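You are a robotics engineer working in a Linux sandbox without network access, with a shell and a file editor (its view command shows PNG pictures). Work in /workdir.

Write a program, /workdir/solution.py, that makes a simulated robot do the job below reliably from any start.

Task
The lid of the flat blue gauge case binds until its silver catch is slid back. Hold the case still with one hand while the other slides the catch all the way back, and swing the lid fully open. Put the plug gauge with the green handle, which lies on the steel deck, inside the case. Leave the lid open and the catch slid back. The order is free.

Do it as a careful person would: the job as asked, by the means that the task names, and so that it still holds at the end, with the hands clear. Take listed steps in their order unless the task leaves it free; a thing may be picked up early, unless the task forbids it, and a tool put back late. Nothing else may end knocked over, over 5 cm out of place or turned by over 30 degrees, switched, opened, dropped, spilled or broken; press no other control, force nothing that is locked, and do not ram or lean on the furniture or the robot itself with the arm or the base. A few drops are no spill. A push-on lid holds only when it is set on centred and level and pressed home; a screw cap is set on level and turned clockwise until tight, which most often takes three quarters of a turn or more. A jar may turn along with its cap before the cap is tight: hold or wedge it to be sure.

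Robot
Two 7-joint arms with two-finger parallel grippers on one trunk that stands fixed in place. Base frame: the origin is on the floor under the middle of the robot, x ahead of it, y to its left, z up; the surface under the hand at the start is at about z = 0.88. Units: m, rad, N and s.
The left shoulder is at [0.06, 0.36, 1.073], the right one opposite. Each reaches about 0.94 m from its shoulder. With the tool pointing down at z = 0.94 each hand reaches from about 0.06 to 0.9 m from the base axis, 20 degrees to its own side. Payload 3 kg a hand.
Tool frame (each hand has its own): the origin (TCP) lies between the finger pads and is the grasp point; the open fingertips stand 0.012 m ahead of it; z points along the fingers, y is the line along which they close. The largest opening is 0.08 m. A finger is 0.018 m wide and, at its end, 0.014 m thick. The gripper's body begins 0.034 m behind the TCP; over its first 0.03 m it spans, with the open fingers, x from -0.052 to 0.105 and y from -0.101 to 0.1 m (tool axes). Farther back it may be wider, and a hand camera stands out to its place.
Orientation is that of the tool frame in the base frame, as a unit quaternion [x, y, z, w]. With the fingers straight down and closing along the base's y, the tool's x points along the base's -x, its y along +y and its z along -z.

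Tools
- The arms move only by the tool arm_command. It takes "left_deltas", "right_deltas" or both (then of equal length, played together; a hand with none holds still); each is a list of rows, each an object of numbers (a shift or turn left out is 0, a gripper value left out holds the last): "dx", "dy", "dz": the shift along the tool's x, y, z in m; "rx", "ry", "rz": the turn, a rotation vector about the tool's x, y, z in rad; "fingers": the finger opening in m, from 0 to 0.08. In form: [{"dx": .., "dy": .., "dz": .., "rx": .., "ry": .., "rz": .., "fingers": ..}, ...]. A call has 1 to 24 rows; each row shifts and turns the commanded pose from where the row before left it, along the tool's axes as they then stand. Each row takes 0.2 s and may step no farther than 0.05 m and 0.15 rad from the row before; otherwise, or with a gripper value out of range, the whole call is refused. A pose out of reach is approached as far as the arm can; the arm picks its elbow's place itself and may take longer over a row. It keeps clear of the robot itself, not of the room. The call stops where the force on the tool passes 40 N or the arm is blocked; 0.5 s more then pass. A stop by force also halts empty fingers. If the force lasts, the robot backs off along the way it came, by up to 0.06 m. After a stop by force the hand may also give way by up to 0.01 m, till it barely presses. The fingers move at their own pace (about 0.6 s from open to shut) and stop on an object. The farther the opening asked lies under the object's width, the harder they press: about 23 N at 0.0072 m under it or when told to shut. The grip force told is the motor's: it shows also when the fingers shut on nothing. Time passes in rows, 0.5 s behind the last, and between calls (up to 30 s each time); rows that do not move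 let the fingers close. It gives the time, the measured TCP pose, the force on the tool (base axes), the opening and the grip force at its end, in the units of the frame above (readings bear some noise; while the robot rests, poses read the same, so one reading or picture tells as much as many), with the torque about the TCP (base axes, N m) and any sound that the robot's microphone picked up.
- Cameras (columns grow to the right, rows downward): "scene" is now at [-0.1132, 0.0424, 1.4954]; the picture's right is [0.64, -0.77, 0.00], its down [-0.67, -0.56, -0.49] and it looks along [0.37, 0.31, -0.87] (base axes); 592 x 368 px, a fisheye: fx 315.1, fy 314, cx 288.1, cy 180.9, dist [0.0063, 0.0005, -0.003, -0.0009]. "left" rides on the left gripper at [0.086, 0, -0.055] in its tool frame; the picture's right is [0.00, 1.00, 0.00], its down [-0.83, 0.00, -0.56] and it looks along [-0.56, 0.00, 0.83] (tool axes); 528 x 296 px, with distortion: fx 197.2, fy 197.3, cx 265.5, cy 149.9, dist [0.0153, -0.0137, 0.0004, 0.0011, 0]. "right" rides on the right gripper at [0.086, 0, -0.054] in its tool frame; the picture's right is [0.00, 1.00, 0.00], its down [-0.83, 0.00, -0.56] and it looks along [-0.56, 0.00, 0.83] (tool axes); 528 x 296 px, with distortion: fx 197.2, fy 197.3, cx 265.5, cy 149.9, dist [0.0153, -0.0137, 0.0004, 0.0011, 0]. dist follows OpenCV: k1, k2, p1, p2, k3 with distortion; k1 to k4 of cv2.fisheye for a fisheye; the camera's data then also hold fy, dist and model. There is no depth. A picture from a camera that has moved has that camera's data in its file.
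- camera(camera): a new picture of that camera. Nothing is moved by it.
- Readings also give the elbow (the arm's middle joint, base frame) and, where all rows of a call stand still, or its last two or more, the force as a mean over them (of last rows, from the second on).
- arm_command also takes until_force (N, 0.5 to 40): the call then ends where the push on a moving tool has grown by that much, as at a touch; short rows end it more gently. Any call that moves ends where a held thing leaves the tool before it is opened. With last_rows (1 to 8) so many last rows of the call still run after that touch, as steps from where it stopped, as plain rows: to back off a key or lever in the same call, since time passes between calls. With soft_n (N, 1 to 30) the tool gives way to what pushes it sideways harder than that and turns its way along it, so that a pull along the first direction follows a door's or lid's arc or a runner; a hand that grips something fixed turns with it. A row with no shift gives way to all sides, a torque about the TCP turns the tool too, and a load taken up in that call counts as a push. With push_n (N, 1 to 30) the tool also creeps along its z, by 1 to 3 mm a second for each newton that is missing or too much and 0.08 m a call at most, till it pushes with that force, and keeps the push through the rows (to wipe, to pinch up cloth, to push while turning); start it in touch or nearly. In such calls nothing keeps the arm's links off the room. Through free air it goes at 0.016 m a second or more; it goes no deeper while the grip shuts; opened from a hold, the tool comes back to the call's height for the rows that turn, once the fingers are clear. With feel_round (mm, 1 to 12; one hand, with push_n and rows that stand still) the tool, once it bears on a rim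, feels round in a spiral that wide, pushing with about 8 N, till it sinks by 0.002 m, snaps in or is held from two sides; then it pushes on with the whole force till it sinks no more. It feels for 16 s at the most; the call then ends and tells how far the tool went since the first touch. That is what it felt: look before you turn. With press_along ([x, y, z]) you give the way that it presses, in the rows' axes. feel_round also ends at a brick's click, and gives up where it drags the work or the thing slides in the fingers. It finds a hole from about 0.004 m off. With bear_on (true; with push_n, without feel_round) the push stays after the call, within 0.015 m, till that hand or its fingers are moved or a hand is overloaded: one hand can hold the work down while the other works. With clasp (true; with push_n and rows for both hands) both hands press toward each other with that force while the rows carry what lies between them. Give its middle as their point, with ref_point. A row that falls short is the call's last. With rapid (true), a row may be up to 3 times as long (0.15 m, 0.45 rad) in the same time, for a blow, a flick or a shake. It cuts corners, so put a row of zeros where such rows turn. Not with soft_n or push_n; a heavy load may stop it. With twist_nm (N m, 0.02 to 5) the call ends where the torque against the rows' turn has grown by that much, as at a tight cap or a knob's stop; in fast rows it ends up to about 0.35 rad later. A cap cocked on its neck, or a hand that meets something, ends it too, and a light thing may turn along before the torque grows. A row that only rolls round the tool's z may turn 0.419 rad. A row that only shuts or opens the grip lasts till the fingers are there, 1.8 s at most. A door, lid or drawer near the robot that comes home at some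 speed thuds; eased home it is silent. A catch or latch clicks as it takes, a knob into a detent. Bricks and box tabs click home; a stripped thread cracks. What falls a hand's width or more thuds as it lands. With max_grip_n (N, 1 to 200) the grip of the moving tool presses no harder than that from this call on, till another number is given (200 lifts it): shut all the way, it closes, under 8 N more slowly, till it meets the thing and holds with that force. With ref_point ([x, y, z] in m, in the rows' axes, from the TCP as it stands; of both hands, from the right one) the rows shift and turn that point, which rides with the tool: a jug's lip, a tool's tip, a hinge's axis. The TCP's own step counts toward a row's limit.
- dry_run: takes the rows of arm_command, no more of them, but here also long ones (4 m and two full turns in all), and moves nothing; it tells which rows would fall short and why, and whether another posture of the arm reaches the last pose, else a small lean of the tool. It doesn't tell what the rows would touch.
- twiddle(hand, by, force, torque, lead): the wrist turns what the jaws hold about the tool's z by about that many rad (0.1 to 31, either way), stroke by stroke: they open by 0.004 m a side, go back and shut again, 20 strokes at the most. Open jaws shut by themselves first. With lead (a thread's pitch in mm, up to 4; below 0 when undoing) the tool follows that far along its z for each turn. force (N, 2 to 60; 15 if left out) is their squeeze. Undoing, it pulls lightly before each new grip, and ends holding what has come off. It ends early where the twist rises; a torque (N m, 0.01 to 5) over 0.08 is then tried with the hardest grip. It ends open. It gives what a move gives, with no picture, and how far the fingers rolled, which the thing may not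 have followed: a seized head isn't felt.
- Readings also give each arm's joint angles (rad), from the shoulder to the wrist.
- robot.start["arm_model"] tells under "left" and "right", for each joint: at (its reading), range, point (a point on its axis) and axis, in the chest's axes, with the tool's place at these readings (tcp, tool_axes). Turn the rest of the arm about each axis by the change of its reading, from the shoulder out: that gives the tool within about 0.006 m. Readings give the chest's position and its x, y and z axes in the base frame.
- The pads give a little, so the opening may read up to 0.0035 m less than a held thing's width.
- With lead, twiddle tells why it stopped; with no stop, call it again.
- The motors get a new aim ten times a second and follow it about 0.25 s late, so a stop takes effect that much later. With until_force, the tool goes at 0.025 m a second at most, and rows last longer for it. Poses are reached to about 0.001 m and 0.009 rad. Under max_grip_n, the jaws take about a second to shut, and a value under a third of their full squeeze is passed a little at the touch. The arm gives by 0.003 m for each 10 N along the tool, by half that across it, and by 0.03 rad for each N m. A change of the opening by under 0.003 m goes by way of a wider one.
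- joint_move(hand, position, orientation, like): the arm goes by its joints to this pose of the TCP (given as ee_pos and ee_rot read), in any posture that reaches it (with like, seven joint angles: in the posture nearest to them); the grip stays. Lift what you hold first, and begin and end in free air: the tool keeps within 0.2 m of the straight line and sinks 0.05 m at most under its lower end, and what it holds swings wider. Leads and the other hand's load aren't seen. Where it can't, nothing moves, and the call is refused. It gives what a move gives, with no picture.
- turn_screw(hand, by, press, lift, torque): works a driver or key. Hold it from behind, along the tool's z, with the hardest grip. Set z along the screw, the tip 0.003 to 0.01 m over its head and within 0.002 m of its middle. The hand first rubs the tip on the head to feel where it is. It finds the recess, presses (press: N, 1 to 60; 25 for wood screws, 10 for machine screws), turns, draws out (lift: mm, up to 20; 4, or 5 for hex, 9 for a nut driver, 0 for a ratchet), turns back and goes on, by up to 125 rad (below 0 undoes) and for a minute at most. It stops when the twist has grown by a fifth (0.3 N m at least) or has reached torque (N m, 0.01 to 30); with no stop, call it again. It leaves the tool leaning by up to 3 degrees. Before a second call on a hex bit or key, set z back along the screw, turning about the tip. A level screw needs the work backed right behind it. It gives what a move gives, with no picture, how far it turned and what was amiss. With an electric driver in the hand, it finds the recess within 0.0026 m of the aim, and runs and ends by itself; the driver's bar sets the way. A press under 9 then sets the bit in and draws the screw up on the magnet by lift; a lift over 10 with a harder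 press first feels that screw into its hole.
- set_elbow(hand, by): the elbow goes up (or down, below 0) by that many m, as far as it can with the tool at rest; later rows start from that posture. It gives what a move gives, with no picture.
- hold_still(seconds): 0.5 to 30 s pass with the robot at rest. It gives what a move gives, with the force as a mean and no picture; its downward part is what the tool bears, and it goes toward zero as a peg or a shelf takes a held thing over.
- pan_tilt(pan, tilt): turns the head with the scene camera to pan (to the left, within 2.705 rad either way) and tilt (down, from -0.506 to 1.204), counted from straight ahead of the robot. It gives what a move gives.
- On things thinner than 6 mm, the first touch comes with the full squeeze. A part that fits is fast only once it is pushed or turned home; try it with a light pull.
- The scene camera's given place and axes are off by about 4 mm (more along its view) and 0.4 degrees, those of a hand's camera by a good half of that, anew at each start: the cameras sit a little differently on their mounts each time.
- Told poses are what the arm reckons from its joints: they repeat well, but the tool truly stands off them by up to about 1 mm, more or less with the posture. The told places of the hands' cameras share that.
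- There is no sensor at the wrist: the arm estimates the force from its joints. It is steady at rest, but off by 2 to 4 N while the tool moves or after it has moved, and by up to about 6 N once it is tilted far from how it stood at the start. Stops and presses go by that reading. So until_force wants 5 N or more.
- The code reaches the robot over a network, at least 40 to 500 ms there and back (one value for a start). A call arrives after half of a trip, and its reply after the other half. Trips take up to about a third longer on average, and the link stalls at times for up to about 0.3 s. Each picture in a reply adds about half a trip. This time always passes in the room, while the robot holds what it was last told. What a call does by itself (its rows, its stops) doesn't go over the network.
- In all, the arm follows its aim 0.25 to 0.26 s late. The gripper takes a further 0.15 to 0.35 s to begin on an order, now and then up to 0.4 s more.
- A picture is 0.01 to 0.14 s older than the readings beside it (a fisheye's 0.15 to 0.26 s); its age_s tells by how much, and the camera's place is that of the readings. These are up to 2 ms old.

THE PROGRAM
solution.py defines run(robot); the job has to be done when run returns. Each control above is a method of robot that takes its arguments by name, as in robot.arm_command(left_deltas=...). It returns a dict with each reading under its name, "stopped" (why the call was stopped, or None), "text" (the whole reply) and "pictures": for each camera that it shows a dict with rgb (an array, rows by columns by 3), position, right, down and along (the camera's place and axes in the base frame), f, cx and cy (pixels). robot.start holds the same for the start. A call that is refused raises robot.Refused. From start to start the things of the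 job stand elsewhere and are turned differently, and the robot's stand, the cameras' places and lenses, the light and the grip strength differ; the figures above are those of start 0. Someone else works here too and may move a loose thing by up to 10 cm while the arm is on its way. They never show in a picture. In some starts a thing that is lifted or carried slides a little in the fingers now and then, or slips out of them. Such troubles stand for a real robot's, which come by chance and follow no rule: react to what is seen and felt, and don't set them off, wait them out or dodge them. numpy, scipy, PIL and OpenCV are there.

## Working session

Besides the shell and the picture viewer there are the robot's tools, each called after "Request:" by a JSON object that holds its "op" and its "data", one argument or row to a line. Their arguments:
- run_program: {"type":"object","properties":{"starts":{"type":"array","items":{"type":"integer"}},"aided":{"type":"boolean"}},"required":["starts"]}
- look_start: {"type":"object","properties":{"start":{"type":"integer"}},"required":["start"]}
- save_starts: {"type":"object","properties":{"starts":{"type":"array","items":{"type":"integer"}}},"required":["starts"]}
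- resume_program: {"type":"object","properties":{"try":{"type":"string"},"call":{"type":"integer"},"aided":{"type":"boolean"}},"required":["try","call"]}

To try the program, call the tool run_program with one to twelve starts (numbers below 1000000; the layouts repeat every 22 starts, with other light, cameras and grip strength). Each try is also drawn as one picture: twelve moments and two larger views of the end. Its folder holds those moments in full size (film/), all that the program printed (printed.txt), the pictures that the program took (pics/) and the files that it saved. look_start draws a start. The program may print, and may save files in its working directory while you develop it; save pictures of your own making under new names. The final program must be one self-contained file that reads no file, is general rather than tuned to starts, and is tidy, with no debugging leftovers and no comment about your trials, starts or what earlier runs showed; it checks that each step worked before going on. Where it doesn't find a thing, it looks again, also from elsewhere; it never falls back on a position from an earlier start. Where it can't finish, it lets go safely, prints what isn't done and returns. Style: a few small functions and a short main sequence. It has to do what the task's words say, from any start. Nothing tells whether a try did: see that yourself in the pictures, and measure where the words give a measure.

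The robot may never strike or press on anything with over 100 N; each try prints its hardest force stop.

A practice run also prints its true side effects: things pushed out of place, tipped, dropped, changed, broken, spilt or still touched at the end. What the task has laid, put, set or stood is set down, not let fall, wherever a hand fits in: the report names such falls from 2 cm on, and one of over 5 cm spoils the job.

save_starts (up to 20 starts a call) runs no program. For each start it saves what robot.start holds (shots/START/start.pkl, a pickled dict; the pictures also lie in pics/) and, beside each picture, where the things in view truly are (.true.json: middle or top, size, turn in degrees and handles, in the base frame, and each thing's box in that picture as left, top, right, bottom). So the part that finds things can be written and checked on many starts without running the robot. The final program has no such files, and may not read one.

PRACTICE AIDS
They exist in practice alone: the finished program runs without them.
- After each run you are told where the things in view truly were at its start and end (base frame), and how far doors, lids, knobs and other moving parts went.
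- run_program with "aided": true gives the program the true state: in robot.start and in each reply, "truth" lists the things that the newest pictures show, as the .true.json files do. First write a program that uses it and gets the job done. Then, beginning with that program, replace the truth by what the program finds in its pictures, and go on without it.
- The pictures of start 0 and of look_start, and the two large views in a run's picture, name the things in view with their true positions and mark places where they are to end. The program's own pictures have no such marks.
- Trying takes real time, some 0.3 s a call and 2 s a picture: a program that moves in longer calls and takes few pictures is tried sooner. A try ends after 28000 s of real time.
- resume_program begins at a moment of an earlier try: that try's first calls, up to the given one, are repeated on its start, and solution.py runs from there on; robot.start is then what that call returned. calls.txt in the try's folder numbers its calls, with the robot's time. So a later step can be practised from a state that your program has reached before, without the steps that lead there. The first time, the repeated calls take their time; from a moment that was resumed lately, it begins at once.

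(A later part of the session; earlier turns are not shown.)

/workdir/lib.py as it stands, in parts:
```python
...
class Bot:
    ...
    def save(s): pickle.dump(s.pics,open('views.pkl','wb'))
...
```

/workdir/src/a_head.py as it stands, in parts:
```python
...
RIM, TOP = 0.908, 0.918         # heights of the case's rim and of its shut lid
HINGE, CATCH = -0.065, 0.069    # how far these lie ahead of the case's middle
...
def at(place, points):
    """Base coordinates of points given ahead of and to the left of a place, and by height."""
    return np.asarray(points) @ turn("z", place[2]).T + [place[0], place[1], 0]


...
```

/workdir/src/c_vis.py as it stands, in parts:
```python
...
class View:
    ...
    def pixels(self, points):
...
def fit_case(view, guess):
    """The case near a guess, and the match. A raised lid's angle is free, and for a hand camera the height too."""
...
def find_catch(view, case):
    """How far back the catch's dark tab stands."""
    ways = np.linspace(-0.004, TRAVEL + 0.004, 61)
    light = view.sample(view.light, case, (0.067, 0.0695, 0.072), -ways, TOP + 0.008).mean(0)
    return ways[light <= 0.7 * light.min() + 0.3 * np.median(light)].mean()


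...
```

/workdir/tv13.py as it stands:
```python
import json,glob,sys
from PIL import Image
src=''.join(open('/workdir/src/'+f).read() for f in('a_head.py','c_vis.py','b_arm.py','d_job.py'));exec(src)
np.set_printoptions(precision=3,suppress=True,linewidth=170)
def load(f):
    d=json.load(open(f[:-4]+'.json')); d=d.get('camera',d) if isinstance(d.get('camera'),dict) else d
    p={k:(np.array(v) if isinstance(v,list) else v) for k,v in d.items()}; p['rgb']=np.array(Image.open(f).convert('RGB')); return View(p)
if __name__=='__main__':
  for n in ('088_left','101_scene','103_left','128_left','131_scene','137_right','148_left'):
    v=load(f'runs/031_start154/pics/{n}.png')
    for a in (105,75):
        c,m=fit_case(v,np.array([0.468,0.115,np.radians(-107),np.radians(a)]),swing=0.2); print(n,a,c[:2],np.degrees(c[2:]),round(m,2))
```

Request:
{"op": "run_program", "data": {
  "starts": [0,3,7,10,12,15],
  "aided": true
}}

```text
start 0: the program ran to its end; ended at 312 s after 141 calls; force stops 0; side effects: none; picture: runs/038_start0/film.png
truly, at the start (base frame, m): blue gauge case middle [0.465, 0.109, 0.894], turned -106.0 degrees; gauge case catch middle [0.446, 0.042, 0.905], slid to 0.0 (shut 0.0, open 0.022); gauge case lid middle [0.465, 0.107, 0.913], turned to -0.0 degrees (shut 0.0, open 105.0); green plug gauge middle [0.534, 0.398, 0.887], turned 35.0 degrees; belt emergency stop middle [0.455, 0.69, 0.961], slid to 0.0 (shut 0.0, open 0.008); belt speed dial middle [0.545, 0.69, 0.946], turned to 0.0 degrees (shut -90.0, open 90.0); empty graphite tray middle [0.768, -0.17, 0.883], turned -180.0 degrees; right lane switch middle [0.545, 0.785, 0.943], turned to 0.0 degrees (shut -45.0, open 45.0)
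truly, at the end (base frame, m): blue gauge case middle [0.467, 0.122, 0.894], turned -107.0 degrees; gauge case catch middle [0.426, 0.061, 0.905], slid to 0.022 (shut 0.0, open 0.022); gauge case lid middle [0.494, 0.204, 0.971], turned to 104.8 degrees (shut 0.0, open 105.0); green plug gauge middle [0.513, 0.126, 0.89], turned -166.0 degrees; belt emergency stop middle [0.455, 0.69, 0.961], slid to 0.0 (shut 0.0, open 0.008); belt speed dial middle [0.545, 0.69, 0.946], turned to 0.0 degrees (shut -90.0, open 90.0); right lane switch middle [0.545, 0.785, 0.943], turned to 0.0 degrees (shut -45.0, open 45.0)
truly, parts that move: gauge case catch slides from 0 (shut) to 22 (open) mm: 0 at the start, 0 to 22 on the way, 22 at the end; gauge case lid turns from 0 (shut) to 105 (open) degrees: -0 at the start, -0 to 105 on the way, 104.8 at the end; belt emergency stop slides from 0 (shut) to 8 (open) mm: 0 at the start, 0 to 0 on the way, 0 at the end; belt speed dial turns from -90 (shut) to 90 (open) degrees: 0 at the start, 0 to 0 on the way, 0 at the end; right lane switch turns from -45 (shut) to 45 (open) degrees: 0 at the start, 0 to 0 on the way, 0 at the end; left lane switch turns from -45 (shut) to 45 (open) degrees: 0 at the start, 0 to 0 on the way, 0 at the end
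stow_gauge: the gauge has moved
83 187.0 arm_c l stow_gauge/_knock [0.4674, 0.1131, 1.0126] F [-1.1, 1.1, 0.5] w 0.0 16.9  heard: thud
KNOCKED to 45
stow_gauge: the gauge has moved
stow_gauge: the lid had to be opened again
Done.

start 3: the program ran to its end; ended at 196 s after 113 calls; force stops 0; side effects: none; picture: runs/038_start3/film.png
truly, at the start (base frame, m): blue gauge case middle [0.46, -0.063, 0.894], turned 101.0 degrees; gauge case catch middle [0.447, 0.006, 0.905], slid to 0.0 (shut 0.0, open 0.022); gauge case lid middle [0.459, -0.062, 0.913], turned to -0.0 degrees (shut 0.0, open 105.0); green plug gauge middle [0.484, 0.082, 0.887], turned 125.0 degrees; empty graphite tray middle [0.718, -0.22, 0.883], turned -180.0 degrees; pressed iron ring middle [0.91, 0.08, 0.888], turned -140.0 degrees
truly, at the end (base frame, m): blue gauge case middle [0.466, -0.07, 0.894], turned 98.0 degrees; gauge case catch middle [0.478, 0.002, 0.905], slid to 0.022 (shut 0.0, open 0.022); gauge case lid middle [0.477, -0.156, 0.971], turned to 105.0 degrees (shut 0.0, open 105.0); green plug gauge middle [0.43, -0.085, 0.89], turned -141.0 degrees; belt emergency stop middle [0.405, 0.64, 0.961], slid to 0.0 (shut 0.0, open 0.008); belt speed dial middle [0.495, 0.64, 0.946], turned to 0.0 degrees (shut -90.0, open 90.0); right lane switch middle [0.495, 0.735, 0.943], turned to 0.0 degrees (shut -45.0, open 45.0); left lane switch middle [0.495, 0.815, 0.943], turned to 0.0 degrees (shut -45.0, open 45.0)
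truly, parts that move: gauge case catch slides from 0 (shut) to 22 (open) mm: 0 at the start, 0 to 22 on the way, 22 at the end; gauge case lid turns from 0 (shut) to 105 (open) degrees: -0 at the start, -0 to 105 on the way, 105 at the end; belt emergency stop slides from 0 (shut) to 8 (open) mm: 0 at the start, 0 to 0 on the way, 0 at the end; belt speed dial turns from -90 (shut) to 90 (open) degrees: 0 at the start, 0 to 0 on the way, 0 at the end; right lane switch turns from -45 (shut) to 45 (open) degrees: 0 at the start, 0 to 0 on the way, 0 at the end; left lane switch turns from -45 (shut) to 45 (open) degrees: 0 at the start, 0 to 0 on the way, 0 at the end
stow_gauge: the gauge has moved
KNOCKED to 65
stow_gauge: the gauge does not lie wholly in the case
stow_gauge: the lid had to be opened again
Done.

start 7: the program ran to its end; ended at 203 s after 113 calls; force stops 0; side effects: none; picture: runs/038_start7/film.png
truly, at the start (base frame, m): blue gauge case middle [0.595, -0.098, 0.894], turned -179.0 degrees; gauge case catch middle [0.525, -0.099, 0.905], slid to 0.0 (shut 0.0, open 0.022); gauge case lid middle [0.594, -0.099, 0.913], turned to -0.0 degrees (shut 0.0, open 105.0); green plug gauge middle [0.633, 0.187, 0.887], turned 151.0 degrees
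truly, at the end (base frame, m): blue gauge case middle [0.607, -0.096, 0.894], turned -180.0 degrees; gauge case catch middle [0.537, -0.074, 0.905], slid to 0.022 (shut 0.0, open 0.022); gauge case lid middle [0.694, -0.096, 0.971], turned to 105.0 degrees (shut 0.0, open 105.0); green plug gauge middle [0.619, -0.052, 0.89], turned 60.0 degrees; belt emergency stop middle [0.505, 0.69, 0.961], slid to 0.0 (shut 0.0, open 0.008); belt speed dial middle [0.595, 0.69, 0.946], turned to 0.0 degrees (shut -90.0, open 90.0); right lane switch middle [0.595, 0.785, 0.943], turned to 0.0 degrees (shut -45.0, open 45.0)
truly, parts that move: gauge case catch slides from 0 (shut) to 22 (open) mm: 0 at the start, 0 to 22 on the way, 22 at the end; gauge case lid turns from 0 (shut) to 105 (open) degrees: -0 at the start, -0 to 105 on the way, 105 at the end; belt emergency stop slides from 0 (shut) to 8 (open) mm: 0 at the start, 0 to 0 on the way, 0 at the end; belt speed dial turns from -90 (shut) to 90 (open) degrees: 0 at the start, 0 to 0 on the way, 0 at the end; right lane switch turns from -45 (shut) to 45 (open) degrees: 0 at the start, 0 to 0 on the way, 0 at the end
stow_gauge: the gauge has moved
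KNOCKED to 85
stow_gauge: the lid did not stay open
stow_gauge: the lid had to be opened again
Done.

start 10: the program ran to its end; ended at 274 s after 128 calls; force stops 0; side effects: none; picture: runs/038_start10/film.png
truly, at the start (base frame, m): blue gauge case middle [0.475, -0.029, 0.894], turned 35.0 degrees; gauge case catch middle [0.532, 0.012, 0.905], slid to 0.0 (shut 0.0, open 0.022); gauge case lid middle [0.475, -0.027, 0.913], turned to -0.0 degrees (shut 0.0, open 105.0); green plug gauge middle [0.517, 0.187, 0.887], turned 77.0 degrees; empty graphite tray middle [0.718, -0.12, 0.883], turned -180.0 degrees; pressed iron ring middle [0.91, 0.18, 0.888], turned -140.0 degrees
truly, at the end (base frame, m): blue gauge case middle [0.464, -0.039, 0.894], turned 33.0 degrees; gauge case catch middle [0.534, -0.019, 0.905], slid to 0.022 (shut 0.0, open 0.022); gauge case lid middle [0.391, -0.086, 0.971], turned to 104.8 degrees (shut 0.0, open 105.0); green plug gauge middle [0.439, -0.008, 0.89], turned -26.0 degrees; belt speed dial middle [0.495, 0.74, 0.946], turned to 0.0 degrees (shut -90.0, open 90.0)
truly, parts that move: gauge case catch slides from 0 (shut) to 22 (open) mm: 0 at the start, 0 to 22 on the way, 22 at the end; gauge case lid turns from 0 (shut) to 105 (open) degrees: -0 at the start, -0 to 105 on the way, 104.8 at the end; belt emergency stop slides from 0 (shut) to 8 (open) mm: 0 at the start, 0 to 0 on the way, 0 at the end; belt speed dial turns from -90 (shut) to 90 (open) degrees: 0 at the start, 0 to 0 on the way, 0 at the end; right lane switch turns from -45 (shut) to 45 (open) degrees: 0 at the start, 0 to 0 on the way, 0 at the end
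68 141.7 arm_c l stow_gauge/_knock [0.5002, -0.017, 0.979] F [-0.2, -0.4, 1.6] w 0.0 30.0  heard: thud
KNOCKED to 25
stow_gauge: the gauge has moved
stow_gauge: the lid had to be opened again
Done.

start 12: the program ran to its end; ended at 268 s after 138 calls; force stops 0; side effects: none; picture: runs/038_start12/film.png
truly, at the start (base frame, m): blue gauge case middle [0.436, -0.38, 0.894], turned 135.0 degrees; gauge case catch middle [0.387, -0.331, 0.905], slid to 0.0 (shut 0.0, open 0.022); gauge case lid middle [0.435, -0.38, 0.913], turned to -0.0 degrees (shut 0.0, open 105.0); green plug gauge middle [0.39, -0.002, 0.887], turned -77.0 degrees
truly, at the end (base frame, m): blue gauge case middle [0.447, -0.392, 0.894], turned 136.0 degrees; gauge case catch middle [0.412, -0.328, 0.905], slid to 0.022 (shut 0.0, open 0.022); gauge case lid middle [0.509, -0.453, 0.971], turned to 105.0 degrees (shut 0.0, open 105.0); green plug gauge middle [0.481, -0.372, 0.89], turned -165.0 degrees; belt emergency stop middle [0.455, 0.69, 0.961], slid to 0.0 (shut 0.0, open 0.008); belt speed dial middle [0.545, 0.69, 0.946], turned to 0.0 degrees (shut -90.0, open 90.0); red plug gauge middle [0.427, -0.373, 0.89], turned 136.0 degrees; right lane switch middle [0.545, 0.785, 0.943], turned to 0.0 degrees (shut -45.0, open 45.0)
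truly, parts that move: gauge case catch slides from 0 (shut) to 22 (open) mm: 0 at the start, 0 to 22 on the way, 22 at the end; gauge case lid turns from 0 (shut) to 105 (open) degrees: -0 at the start, -0 to 105 on the way, 105 at the end; belt emergency stop slides from 0 (shut) to 8 (open) mm: 0 at the start, 0 to 0 on the way, 0 at the end; belt speed dial turns from -90 (shut) to 90 (open) degrees: 0 at the start, 0 to 0 on the way, 0 at the end; right lane switch turns from -45 (shut) to 45 (open) degrees: 0 at the start, 0 to 0 on the way, 0 at the end
stow_gauge: the gauge has moved
KNOCKED to 25
stow_gauge: the gauge has moved
stow_gauge: the lid had to be opened again
Done.

start 15: the program ran to its end; ended at 231 s after 127 calls; force stops 0; side effects: none; picture: runs/038_start15/film.png
truly, at the start (base frame, m): blue gauge case middle [0.515, -0.317, 0.894], turned -154.0 degrees; gauge case catch middle [0.452, -0.348, 0.905], slid to 0.0 (shut 0.0, open 0.022); gauge case lid middle [0.514, -0.319, 0.913], turned to -0.0 degrees (shut 0.0, open 105.0); green plug gauge middle [0.5, 0.216, 0.887], turned -62.0 degrees; empty graphite tray middle [0.768, -0.22, 0.883], turned -180.0 degrees
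truly, at the end (base frame, m): blue gauge case middle [0.528, -0.308, 0.894], turned -156.0 degrees; gauge case catch middle [0.456, -0.317, 0.905], slid to 0.022 (shut 0.0, open 0.022); gauge case lid middle [0.607, -0.272, 0.971], turned to 105.0 degrees (shut 0.0, open 105.0); green plug gauge middle [0.523, -0.264, 0.89], turned -97.0 degrees; belt emergency stop middle [0.455, 0.64, 0.961], slid to 0.0 (shut 0.0, open 0.008); belt speed dial middle [0.545, 0.64, 0.946], turned to 0.0 degrees (shut -90.0, open 90.0); right lane switch middle [0.545, 0.735, 0.943], turned to 0.0 degrees (shut -45.0, open 45.0); left lane switch middle [0.545, 0.815, 0.943], turned to 0.0 degrees (shut -45.0, open 45.0); red plug gauge middle [0.503, -0.32, 0.89], turned -155.0 degrees
truly, parts that move: gauge case catch slides from 0 (shut) to 22 (open) mm: 0 at the start, 0 to 22 on the way, 22 at the end; gauge case lid turns from 0 (shut) to 105 (open) degrees: -0 at the start, -0 to 105 on the way, 105 at the end; belt emergency stop slides from 0 (shut) to 8 (open) mm: 0 at the start, 0 to 0 on the way, 0 at the end; belt speed dial turns from -90 (shut) to 90 (open) degrees: 0 at the start, 0 to 0 on the way, 0 at the end; right lane switch turns from -45 (shut) to 45 (open) degrees: 0 at the start, 0 to 0 on the way, 0 at the end; left lane switch turns from -45 (shut) to 45 (open) degrees: 0 at the start, 0 to 0 on the way, 0 at the end
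69 123.0 arm_c r stow_gauge/_knock [0.5174, -0.3123, 1.0114] F [0.5, 1.0, -0.4] w 0.0 25.3  heard: thud
KNOCKED to 45
stow_gauge: the gauge has moved
stow_gauge: the lid had to be opened again
Done.
```

```bash
cd /workdir; sed -n 13,24p runs/031_start154/calls.txt | tr '\n' ';'; echo; sed -n 13,44p runs/031_start137/calls.txt | tr '\n' ';'; echo; ls runs/031_start137/pics/*.png | xargs -n1 basename | tr '\n' ' '; python - <<'EOF'
from tv13 import *
from PIL import ImageDraw
sheet=Image.new('RGB',(4*400,2*260))
def tile(i,f,c0):
    v=load(f); c,m=fit_case(v,c0); print(f,c[:2],np.degrees(c[2]).round(1),round(m,2),'catch',round(find_catch(v,c)*1e3,1))
    u=v.pixels(at(c,[[CATCH,-0.011,TOP]]))[0].astype(int)
    im=Image.open(f).convert('RGB').crop((u[0]-50,u[1]-35,u[0]+50,u[1]+30)).resize((400,260),Image.LANCZOS); ImageDraw.Draw(im).text((4,4),f[9:],fill=(255,255,0)); sheet.paste(im,(i%4*400,i//4*260))
for i,n in enumerate(('019','026','049','056')): tile(i,f'runs/031_start154/pics/{n}_right.png',np.array([0.465,0.109,np.radians(-106),0]))
fs=[f for f in sorted(glob.glob('runs/031_start137/pics/*.png')) if 'scene' not in f][4:6]
for i,f in enumerate(fs): tile(4+i,f,np.array([0.488,-0.029,np.radians(113),0]))
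sheet.save('pics/catch154.png')
EOF
```

```text
13 19.5 s arm_command;14 23.4 s joint_move;15 23.6 s camera;16 24.9 s arm_command;17 26.9 s arm_command;18 31.6 s arm_command;19 32.9 s arm_command;20 34.1 s arm_command;21 34.2 s camera;22 35.6 s arm_command;23 36.9 s arm_command;24 38.1 s arm_command;
13 19.4 s arm_command;14 22.3 s joint_move;15 22.4 s camera;16 23.9 s arm_command;17 25.9 s arm_command;18 30.7 s arm_command;19 32.6 s arm_command;20 33.8 s arm_command;21 34.0 s camera;22 35.4 s arm_command;23 36.6 s arm_command;24 37.9 s arm_command;25 40.6 s joint_move;26 43.6 s joint_move;27 44.8 s pan_tilt;28 44.9 s camera;29 47.7 s pan_tilt;30 47.8 s camera;31 50.5 s arm_command;32 53.7 s joint_move;33 53.9 s camera;34 55.1 s arm_command;35 55.2 s camera;36 56.2 s arm_command;37 57.9 s arm_command;38 59.3 s arm_command;39 63.6 s arm_command;40 65.0 s arm_command;41 66.0 s arm_command;42 66.2 s camera;43 69.4 s joint_move;44 70.6 s pan_tilt;
000_left.png 000_right.png 000_scene.png 005_scene.png 009_right.png 011_right.png 018_left.png 026_left.png 035_scene.png 037_scene.png 041_right.png 043_right.png 052_right.png 056_scene.png 059_left.png 064_left.png 066_left.png 084_left.png runs/031_start154/pics/019_right.png [0.468 0.113] -105.4 0.92 catch 0.5
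runs/031_start154/pics/026_right.png [0.468 0.112] -106.0 0.91 catch 18.8
runs/031_start154/pics/049_right.png [0.469 0.113] -106.0 0.87 catch 18.7
runs/031_start154/pics/056_right.png [0.469 0.113] -106.0 0.87 catch 20.8
runs/031_start137/pics/018_left.png [ 0.489 -0.034] 113.6 0.93 catch 0.2
runs/031_start137/pics/026_left.png [ 0.491 -0.033] 112.9 0.91 catch 21.2
```

View /workdir/pics/catch154.png

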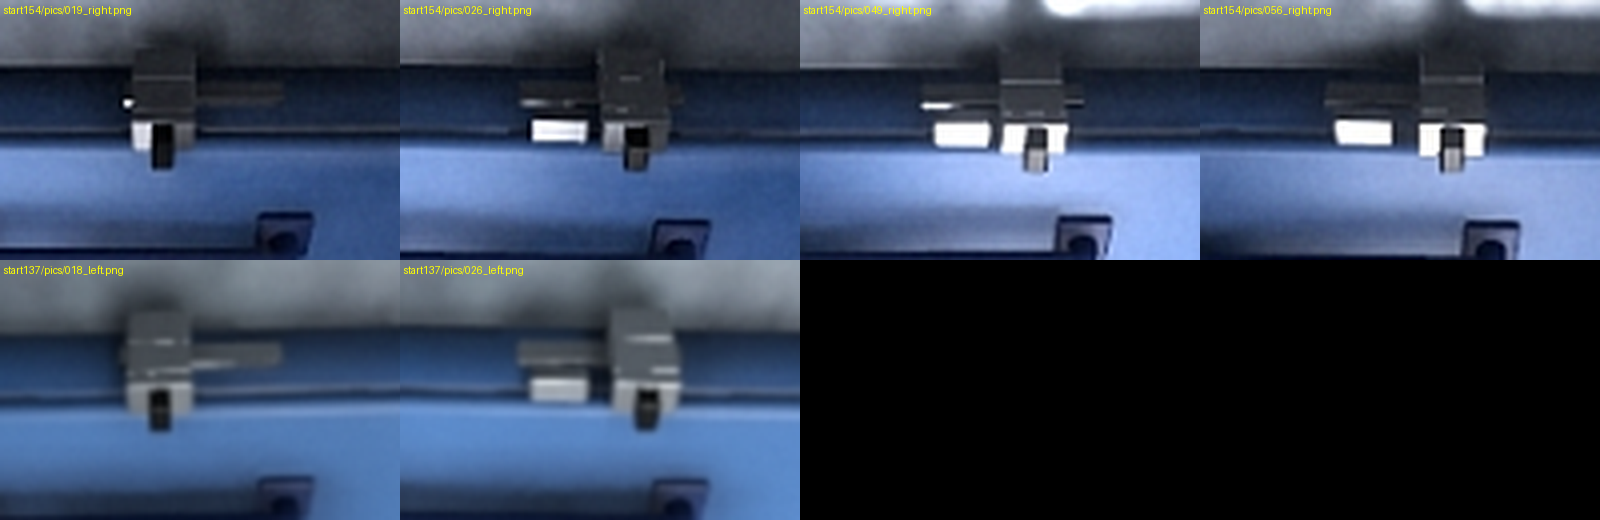

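```bash
cd /workdir; cat src/build.sh; src/build.sh final; wc solution.py; awk 'length>120' solution.py | wc -l; sed -n 1,420p solution.py
```

```text
#!/bin/bash
cd /workdir/src
if [ "$1" = final ]; then cat a_head.py c_vis.py b_arm.py d_job.py | sed -e :a -e '/^\n*$/{$d;N;ba' -e '}' > ../solution.py
else cat a_head.py c_vis.py b_arm.py d_job.py dev_wrap.py $1 > ../solution.py; fi
python3 -c "import ast;ast.parse(open('../solution.py').read())"
  751  4305 35959 solution.py
0
"""Slide the gauge case's catch back, swing its lid open and lay the green plug gauge inside.

A place is (x, y, heading). The case's heading points from its hinge to its catch, and a fourth
number is its lid's angle. The gauge's place is its handle's middle, heading for its tip.
A pose is (position, rotation matrix) of a tool, and a path is a list of poses.
"""
from itertools import permutations, product

import cv2
import numpy as np
from scipy.optimize import minimize
from scipy.spatial.distance import cdist
from scipy.spatial.transform import Rotation

UP = np.array([0.0, 0.0, 1.0])
DECK, RAIL = 0.88, 0.894        # heights of the steel deck and of the rail between it and the belt
DEPTH = 0.285                   # the deck, from its near edge to the rail
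RIM, TOP = 0.908, 0.918         # heights of the case's rim and of its shut lid
HINGE, CATCH = -0.065, 0.069    # how far these lie ahead of the case's middle
TRAVEL = 0.022                  # the catch's way, to the case's right
OPEN = np.radians(105)          # the lid's stop
TIP = 0.012                     # fingertips, ahead of the TCP
CARRY, HOVER = 0.94, 1.18       # heights of the TCP for carrying, and for swinging over the open lid
MARGIN = 0.004                  # least room between a hand and what it passes
LEAST_EASE = -0.1               # a reach still worth trying, as places seen from afar are rough


class Trouble(Exception):
    """A step did not work out."""


def check(condition, complaint):
    if not condition:
        raise Trouble(complaint)


# ---------------------------------------------------------------- geometry

def turn(axes, angles):
    return Rotation.from_euler(axes, angles).as_matrix()


def lattice(xs, ys, zs):
    return np.stack(np.meshgrid(xs, ys, zs, indexing="ij"), axis=-1).reshape(-1, 3)


def at(place, points):
    """Base coordinates of points given ahead of and to the left of a place, and by height."""
    return np.asarray(points) @ turn("z", place[2]).T + [place[0], place[1], 0]


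def on_lid(points, angle):
    """Where points of the shut lid are once it has swung by the angle."""
    hinge = np.array([HINGE, 0, RIM])
    return (np.asarray(points) - hinge) @ turn("y", angle) + hinge


def aim(heading, lean=0.0, roll=0.0):
    """Fingers down, the hand leaning toward the heading, its camera that way but for the roll."""
    return turn("ZYZ", [heading, lean, roll]) @ np.diag([1.0, -1.0, -1.0])


def raised(pose, height):
    return np.r_[pose[0][:2], height], pose[1]


def shifted(pose, shift):
    return pose[0] + shift, pose[1]


def backed(pose, distance):
    return shifted(pose, -distance * pose[1][:, 2])


def subdivide(path, step):
    """The path with poses put in, so that none is more than a row from the one before."""
    poses = [path[0]]
    for (p0, r0), (p1, r1) in zip(path, path[1:]):
        spin = Rotation.from_matrix(r0.T @ r1).as_rotvec()
        count = int(max(np.linalg.norm(p1 - p0) / step, np.linalg.norm(spin) / 0.14)) + 1
        poses += [(p0 + k * (p1 - p0), r0 @ Rotation.from_rotvec(k * spin).as_matrix())
                  for k in np.arange(1, count + 1) / count]
    return poses


# ---------------------------------------------------------------- seeing

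BASE = lattice((-0.064, 0.0625), (-0.081, 0.081), (DECK + 0.002, RIM))
LID = lattice((-0.0635, 0.061), (-0.0805, 0.0805), (RIM, TOP - 0.002))
LABEL = lattice((-0.0555, -0.0125), (-0.074, -0.0345), TOP)
HANDLE = lattice((-0.0275, 0.0275), (-0.006, 0.006), (DECK + 0.005, DECK + 0.012))


class View:
    """A new picture, balanced on its greys, with its camera's geometry."""

    def __init__(self, picture):
        self.picture, self.is_head = picture, picture["model"] == "fisheye"
        self.above_fingers = slice(None if self.is_head else int(picture["cy"] + 0.25 * picture["fy"]))
        rgb = cv2.GaussianBlur(picture["rgb"].astype(np.float32), (0, 0), 0.7) + 8
        tints = np.log(rgb[(rgb.min(2) > 50) & (rgb.max(2) < 255)][::9])
        tints, cast = tints - tints.mean(1, keepdims=True), np.zeros(3, np.float32)
        for _ in range(4):
            off = np.linalg.norm(tints - cast, axis=1)
            cast = np.median(tints[off <= np.quantile(off, 0.4)], axis=0)
        red, green, blue = np.moveaxis(np.log(rgb) - cast, 2, 0)
        blue = np.where(rgb[..., 2] > 250, np.maximum(blue, 2 * green - red), blue)    # overexposed
        self.light = green
        self.blue = np.clip(np.minimum(blue - red, 2 * (blue - green)), 0, 0.5)
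        self.green = np.clip(green - np.maximum(red, blue), 0, 0.5)
        self.red = np.clip(red - np.maximum(green, blue) - 0.2, 0, 0.5)

    def pixels(self, points):
        camera = self.picture
        x, y, z = np.array([camera["right"], camera["down"], camera["along"]]) @ (points - camera["position"]).T
        k, radius = camera["dist"], np.hypot(x, y) + 1e-9
        angle = np.arctan2(radius, z)
        if self.is_head:
            bent = angle * np.polyval([k[3], k[2], k[1], k[0], 1], angle ** 2)
        else:
            slope = np.tan(np.minimum(angle, 1.4))
            bent = slope * np.polyval([k[4], k[1], k[0], 1], np.minimum(slope ** 2, 2))
        return np.c_[camera["cx"] + camera["f"] * bent * x / radius, camera["cy"] + camera["fy"] * bent * y / radius]

    def sample(self, colour, place, xs, ys, height):
        """A colour's strength on a level grid about a place."""
        pixels = self.pixels(at(place, lattice(xs, ys, height))).reshape(len(xs), len(ys), 2)
        return cv2.remap(colour, np.float32(pixels), None, cv2.INTER_LINEAR)

    def blobs(self, colour, height):
        """The x and y of the points of each spot of a colour, taken to lie at a height over the bench."""
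        xs, ys = np.arange(0.25, 0.85, 0.002), np.arange(-0.65, 0.85, 0.002)
        mask = self.sample(colour, (0, 0, 0), xs, ys, height) > 0.2
        _, labels, stats, _ = cv2.connectedComponentsWithStats(np.uint8(mask))
        points = np.float32(lattice(xs, ys, height)[:, :2])
        return [points[labels.ravel() == i] for i in np.flatnonzero(stats[:, cv2.CC_STAT_AREA] > 40) if i]

    def sketch(self, patches):
        """Convex patches (corners, 1 to draw or 0 to wipe out) as this camera would show them."""
        mask = np.zeros(self.light.shape, np.uint8)
        for corners, shade in patches:
            cv2.fillConvexPoly(mask, cv2.convexHull(np.int32(16 * self.pixels(corners))), 255 * shade, cv2.LINE_AA, 4)
        return np.float32(mask) / 255

    def fit(self, colour, patches, guess, steps, blurs):
        """The place near a guess where a thing's patches best cover a colour, and how well (up to 1)."""
        steps = np.diag(steps)[np.nonzero(steps)]
        simplex = np.eye(len(steps) + 1, len(steps), -1)
        for blur in blurs:
            contrast = colour - cv2.GaussianBlur(colour, (0, 0), blur)
            best = minimize(lambda move: -np.vdot(self.sketch(patches(guess + move @ steps)), contrast), simplex[0],
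                            method="Nelder-Mead", options={"initial_simplex": simplex, "xatol": 0.03, "fatol": np.inf})
            guess, steps = guess + best.x @ steps, steps / 2
        mask, colour = self.sketch(patches(guess))[self.above_fingers], colour[self.above_fingers]
        near = cv2.GaussianBlur(mask, (0, 0), 2 * blurs[-1]) > 0.01
        return guess, np.corrcoef(mask[near], colour[near])[0, 1] if colour[near].any() else 0.0


def best_of(fits, least):
    return max([(None, least)] + fits, key=lambda fit: fit[1])[0]


def fit_case(view, guess):
    """The case near a guess, and the match. A raised lid's angle is free, and for a hand camera the height too."""
    def patches(case):
        parts = [(BASE, 1), (on_lid(LID, case[3]), 1)] + ([(LABEL, 0)] if case[3] < 0.2 else [])
        return [(at(case, corners) + case[4] * UP, shade) for corners, shade in parts]

    lift, blurs = (0.0, (10, 3)) if view.is_head else (0.01, (40, 14, 5))
    case, match = view.fit(view.blue, patches, np.r_[guess, 0], [0.02, 0.02, 0.2, 0.2 * (guess[3] > 0), lift], blurs)
    return case[:4], match


def find_case(view, last):
    """The case, shut and anywhere or about where it was last seen; None if nothing blue has its shape."""
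    guesses = []
    if last is not None:
        guesses += [last + [x, y, 0, 0] for x, y in product((-0.06, 0, 0.06), repeat=2)]
        guesses += [last * [1, 1, 1, share] for share in (0.3, 0.6)]
    for blob in view.blobs(view.blue, RIM):
        middle, size, angle = cv2.minAreaRect(blob)
        if min(size) > 0.1:
            guesses += [np.r_[middle, np.radians(angle + quarter), 0] for quarter in (0, 90, 180, 270)]
    return best_of([fit_case(view, guess) for guess in guesses], 0.8)


def find_catch(view, case):
    """How far back the catch's dark tab stands."""
    ways = np.linspace(-0.004, TRAVEL + 0.004, 61)
    light = view.sample(view.light, case, (0.067, 0.0695, 0.072), -ways, TOP + 0.008).mean(0)
    return ways[light <= 0.7 * light.min() + 0.3 * np.median(light)].mean()


def steeliness(view, gauge):
    """How much the gauge's tip looks like round steel: striped with light, and not blue."""
    tip = np.linspace(0.035, 0.048, 10), np.linspace(-0.007, 0.007, 15), DECK + 0.008
    return view.sample(view.light, gauge, *tip).mean(0).std() - view.sample(view.blue, gauge, *tip).mean(0).min()


def find_gauge(view, rail):
    """The gauge on the deck, by its green handle; None if nothing green has its shape."""
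    fits = []
    for blob in view.blobs(view.green, DECK + 0.007):
        middle, size, angle = cv2.minAreaRect(blob)
        if 0.035 < max(size) < 0.09 and min(size) < 0.035 and -0.02 < rail - middle[0] < DEPTH + 0.02:
            guess = np.r_[middle, np.radians(angle + 90 * (size[1] > size[0]))]
            fits.append(view.fit(view.green, lambda place: [(at(place, HANDLE), 1)], guess, [0.004, 0.004, 0.1], (3,)))
    gauge = best_of(fits, 0.6)
    return None if gauge is None else max(gauge, gauge + [0, 0, np.pi], key=lambda place: steeliness(view, place))


def find_rail(view):
    """The x of the rail's near face, from the green belt behind it."""
    edges = [np.quantile(blob[:, 0], 0.01) for blob in view.blobs(view.green, RAIL) if len(blob) > 3000]
    return min((edge - 0.049 for edge in edges if edge > 0.5), default=None)


def find_panel(view):
    """The y of the control panel's side, from its red stop button at the deck's left end."""
    buttons = [blob.mean(0) for blob in view.blobs(view.red, 0.965)]
    return min((y - 0.062 for x, y in buttons if x < 0.6 and y > 0.55), default=None)


# ---------------------------------------------------------------- arms

class Arm:
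    """One arm with its gripper and camera."""

    def __init__(self, robot, side):
        self.robot, self.side, self.reply = robot, side, robot.start
        self.sign = 1 if side == "left" else -1
        self.model = {key: np.array(value) for key, value in robot.start["arm_model"][side].items()}
        self.chest = np.array(robot.start["chest position"])

    def read(self, name):
        return self.reply[f"{self.side}_{name}"]

    @property
    def pose(self):
        return np.array(self.read("ee_pos")), Rotation.from_quat(self.read("ee_rot")).as_matrix()

    def kinematics(self, joints):
        """The tool's position, rotation and Jacobian, and the joints' places."""
        model, rotation, shift, points, axes = self.model, np.eye(3), self.chest, [], []
        spins = Rotation.from_rotvec(model["axis"] * (joints - model["at"])[:, None]).as_matrix()
        for point, axis, spin in zip(model["point"], model["axis"], spins):
            points.append(rotation @ point + shift)
            axes.append(rotation @ axis)
            rotation = rotation @ spin
            shift = points[-1] - rotation @ point
        tcp = rotation @ model["tcp"] + shift
        jacobian = np.hstack([np.cross(axes, tcp - points), axes]).T
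        return tcp, rotation @ model["tool_axes"].T, jacobian, np.array(points)

    def outline(self, joints):
        """Middles of balls of 0.055 m that fill the wrist, the forearm and its inward plate."""
        tcp, rotation, jacobian, points = self.kinematics(joints)
        forearm = np.linspace(points[4], points[3], 8)
        wrist = tcp - np.outer([0.13, 0.17, 0.21, 0.25], rotation[:, 2])
        return np.vstack([wrist, forearm, forearm[:5] - 0.07 * self.sign * jacobian[3:, 5]])

    def track(self, joints, path):
        """The joint angles along a path, or None where it is out of reach."""
        angles = []
        for position, rotation in subdivide(path, 0.04):
            for _ in range(25):
                tcp, axes, jacobian, _ = self.kinematics(joints)
                error = np.r_[position - tcp, Rotation.from_matrix(rotation @ axes.T).as_rotvec()]
                if np.abs(error).max() < 1e-3:
                    break
                change = jacobian.T @ np.linalg.solve(jacobian @ jacobian.T + 1e-4 * np.eye(6), error)
                joints = joints + change / max(1, np.abs(change).max() / 0.4)
            else:
                return None
            angles.append(joints)
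        return np.array(angles)

    def plan(self, path):
        """How freely the arm can follow a path (0: barely, -1: not at all), and the joint angles along it."""
        position, rotation = path[0]
        out = position - self.chest - self.model["point"][0]
        bearing = np.arctan2(out[1], out[0])
        roll = self.sign * (np.arctan2(rotation[1, 0], rotation[0, 0]) - bearing - np.pi)
        low, high = self.model["range"].T
        best = (-1.0, None)
        for swivel in (0.0, 0.6, -0.6):
            seed = [-self.sign * bearing - swivel, 0.3, swivel, 1.8, 0, 1.5, (roll + 3.93) % (2 * np.pi) - 3.93]
            angles = self.track(np.array(seed), path)
            if angles is not None:
                elbow, wrist = angles[:, 3].min() - 0.45, angles[:, 5].min() + 0.05
                spare_reach = elbow * abs(elbow)
                ease = min((angles - low).min(), (high - angles).min(), spare_reach, wrist, 0.5)
                best = max(best, (ease - 0.05 * abs(swivel), angles), key=lambda option: option[0])
            if best[0] > 0.45:
                break
        return best

    def command(self, rows, **options):
        self.reply = self.robot.arm_command(**{f"{self.side}_deltas": rows}, **options)
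        return not self.reply["stopped"]

    def follow(self, path, step=0.04, **options):
        """Move along a path; tell whether the hand got to its end."""
        poses, rows = subdivide([self.pose] + path, step), []
        for (p0, r0), (p1, r1) in zip(poses, poses[1:]):
            delta = np.r_[r0.T @ (p1 - p0), Rotation.from_matrix(r0.T @ r1).as_rotvec()]
            rows.append(dict(zip(("dx", "dy", "dz", "rx", "ry", "rz"), delta.tolist())))
        done = all(self.command(rows[i:i + 24], **options) for i in range(0, len(rows), 24))
        return done and np.linalg.norm(self.pose[0] - path[-1][0]) < 0.01

    def move(self, path, step=0.04):
        arrived = self.follow(path, step)
        check(arrived, self.reply["stopped"] or f"the {self.side} hand fell short")

    def ease(self, pose):
        """Go the last bit slowly, ready to stop at a touch; tell whether the way was free."""
        return self.follow([pose], 0.003, until_force=9)

    def pressing(self, force):
        """The options that make a call press straight down."""
        return {"push_n": force, "press_along": (-self.pose[1][2]).tolist()}

    def grip(self, opening):
        """Set the fingers; tell how far apart they came to rest."""
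        self.command([{"fingers": opening}, {}])
        return self.read("gripper_width")

    def withdraw(self):
        """Back the hand out of its work and up into free air."""
        if self.pose[0][2] < 1.02:
            self.follow([backed(self.pose, 0.1)])
        if self.pose[0][2] < HOVER - 0.02:
            self.follow([raised(self.pose, HOVER)])

    def begin(self, path):
        """Go through free air to a path's first pose, in the posture that suits the path."""
        ease, angles = self.plan(path)
        check(ease > LEAST_EASE, f"the {self.side} arm cannot reach its work")
        self.withdraw()
        self.reply = self.robot.joint_move(hand=self.side, position=path[0][0].tolist(), like=angles[0].tolist(),
                                           orientation=Rotation.from_matrix(path[0][1]).as_quat().tolist())
        check(not self.reply["stopped"], f"the {self.side} arm was stopped on its way")

    def park(self):
        position = np.array([0.34, 0.55 * self.sign, 1.22])
        if np.linalg.norm(self.pose[0] - position) > 0.01:
            self.begin([(position, aim(np.pi + 0.5 * self.sign))])

    def look(self):
        return View(self.robot.camera(camera=self.side)["pictures"][self.side])


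# ---------------------------------------------------------------- the hands' ways

SHUT_HAND = [                                               # boxes in the tool frame
    [(-0.009, -0.014, -0.005), (0.009, 0.014, TIP)],        # fingertips
    [(-0.011, -0.025, -0.034), (0.011, 0.025, -0.005)],     # fingers
    [(-0.022, -0.101, -0.11), (0.022, 0.101, -0.034)],      # body
    [(-0.052, -0.02, -0.11), (0.11, 0.02, -0.04)],          # camera and mounts
    [(-0.05, -0.05, -0.3), (0.05, 0.05, -0.1)]]             # wrist
PICKING_HAND = SHUT_HAND + [
    [(-0.009, -0.029, -0.005), (0.009, 0.029, TIP)],        # parted fingertips
    [(-0.011, -0.04, -0.034), (0.011, 0.04, -0.005)],       # parted fingers
    [(-0.04, -0.008, 0.0), (0.04, 0.008, 0.014)]]           # gauge
MIDDLE, ENDS = [0.0125, 0, 0], [[-0.0275, 0, 0], [0.0525, 0, 0]]    # of the gauge, from its place


def obstacles(case, rail, panel):
    """Points on the case's rim, catch and open lid, on the rail and on the panel."""
    xs, ys = np.linspace(-0.063, 0.063, 15), np.linspace(-0.081, 0.081, 19)
    parts = [lattice(xs, ys[::18], RIM), lattice(xs[::14], ys, RIM), lattice((0.064, 0.074), -TRAVEL, 0.928),
             on_lid(lattice(np.r_[xs, 0.07], ys, (RIM, TOP + 0.012)), OPEN)]
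    return np.vstack([at(case, np.vstack(parts)), lattice(rail, np.arange(-0.6, 0.8, 0.008), RAIL),
                      lattice(np.arange(rail - DEPTH, rail, 0.01), panel, (0.9, 0.93, 0.96))])


def is_clear(path, points, hand):
    """Whether a hand's boxes keep off the points all along a path."""
    low, high = np.swapaxes(hand, 0, 1)
    for position, rotation in subdivide(path, 0.01)[::-1]:
        local = ((points - position) @ rotation)[:, None]
        if np.linalg.norm(local - np.clip(local, low, high), axis=2).min() < MARGIN:
            return False
    return True


def depth(points, case):
    """How far within the case's walls the outermost of the points lies."""
    local = (points - at(case, [0, 0, 0])) @ turn("z", case[2])
    return ([0.061, 0.079] - np.abs(local[..., :2])).min()


def is_open(case):
    return abs(case[3] - OPEN) < 0.07


def overhead(spot, heading):
    """The pose that has the hand's camera straight above a spot."""
    rotation = aim(heading, -0.45)
    return np.r_[spot[:2], HOVER + 0.08] - rotation @ [0.086, 0, -0.055], rotation


def fingertips(point, rotation):
    """The pose that puts the shut fingers' lowest edge at a point's height, their middle over it."""
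    drop = np.abs(rotation[2, :2]) @ [0.009, 0.014]
    return point + drop * UP - TIP * rotation[:, 2], rotation


def hold_path(case, side):
    """Down onto the back of the lid, leaning away from the catch and, if asked, to one side."""
    touch = fingertips(at(case, [-0.038, -0.04 * side, TOP]), aim(case[2] + np.pi + 0.8 * side, 0.55, -0.8 * side))
    return [raised(touch, 1.05), touch]


def catch_path(case, travel=0.0):
    """Parted fingers astride the catch's tab, leaning away from the case, push it to a little past its stop."""
    astride, past = (fingertips(at(case, [CATCH, -way, TOP + 0.002]), aim(case[2], 0.3))
                     for way in (travel, TRAVEL + 0.017))
    return [backed(astride, 0.11), astride, past]
```

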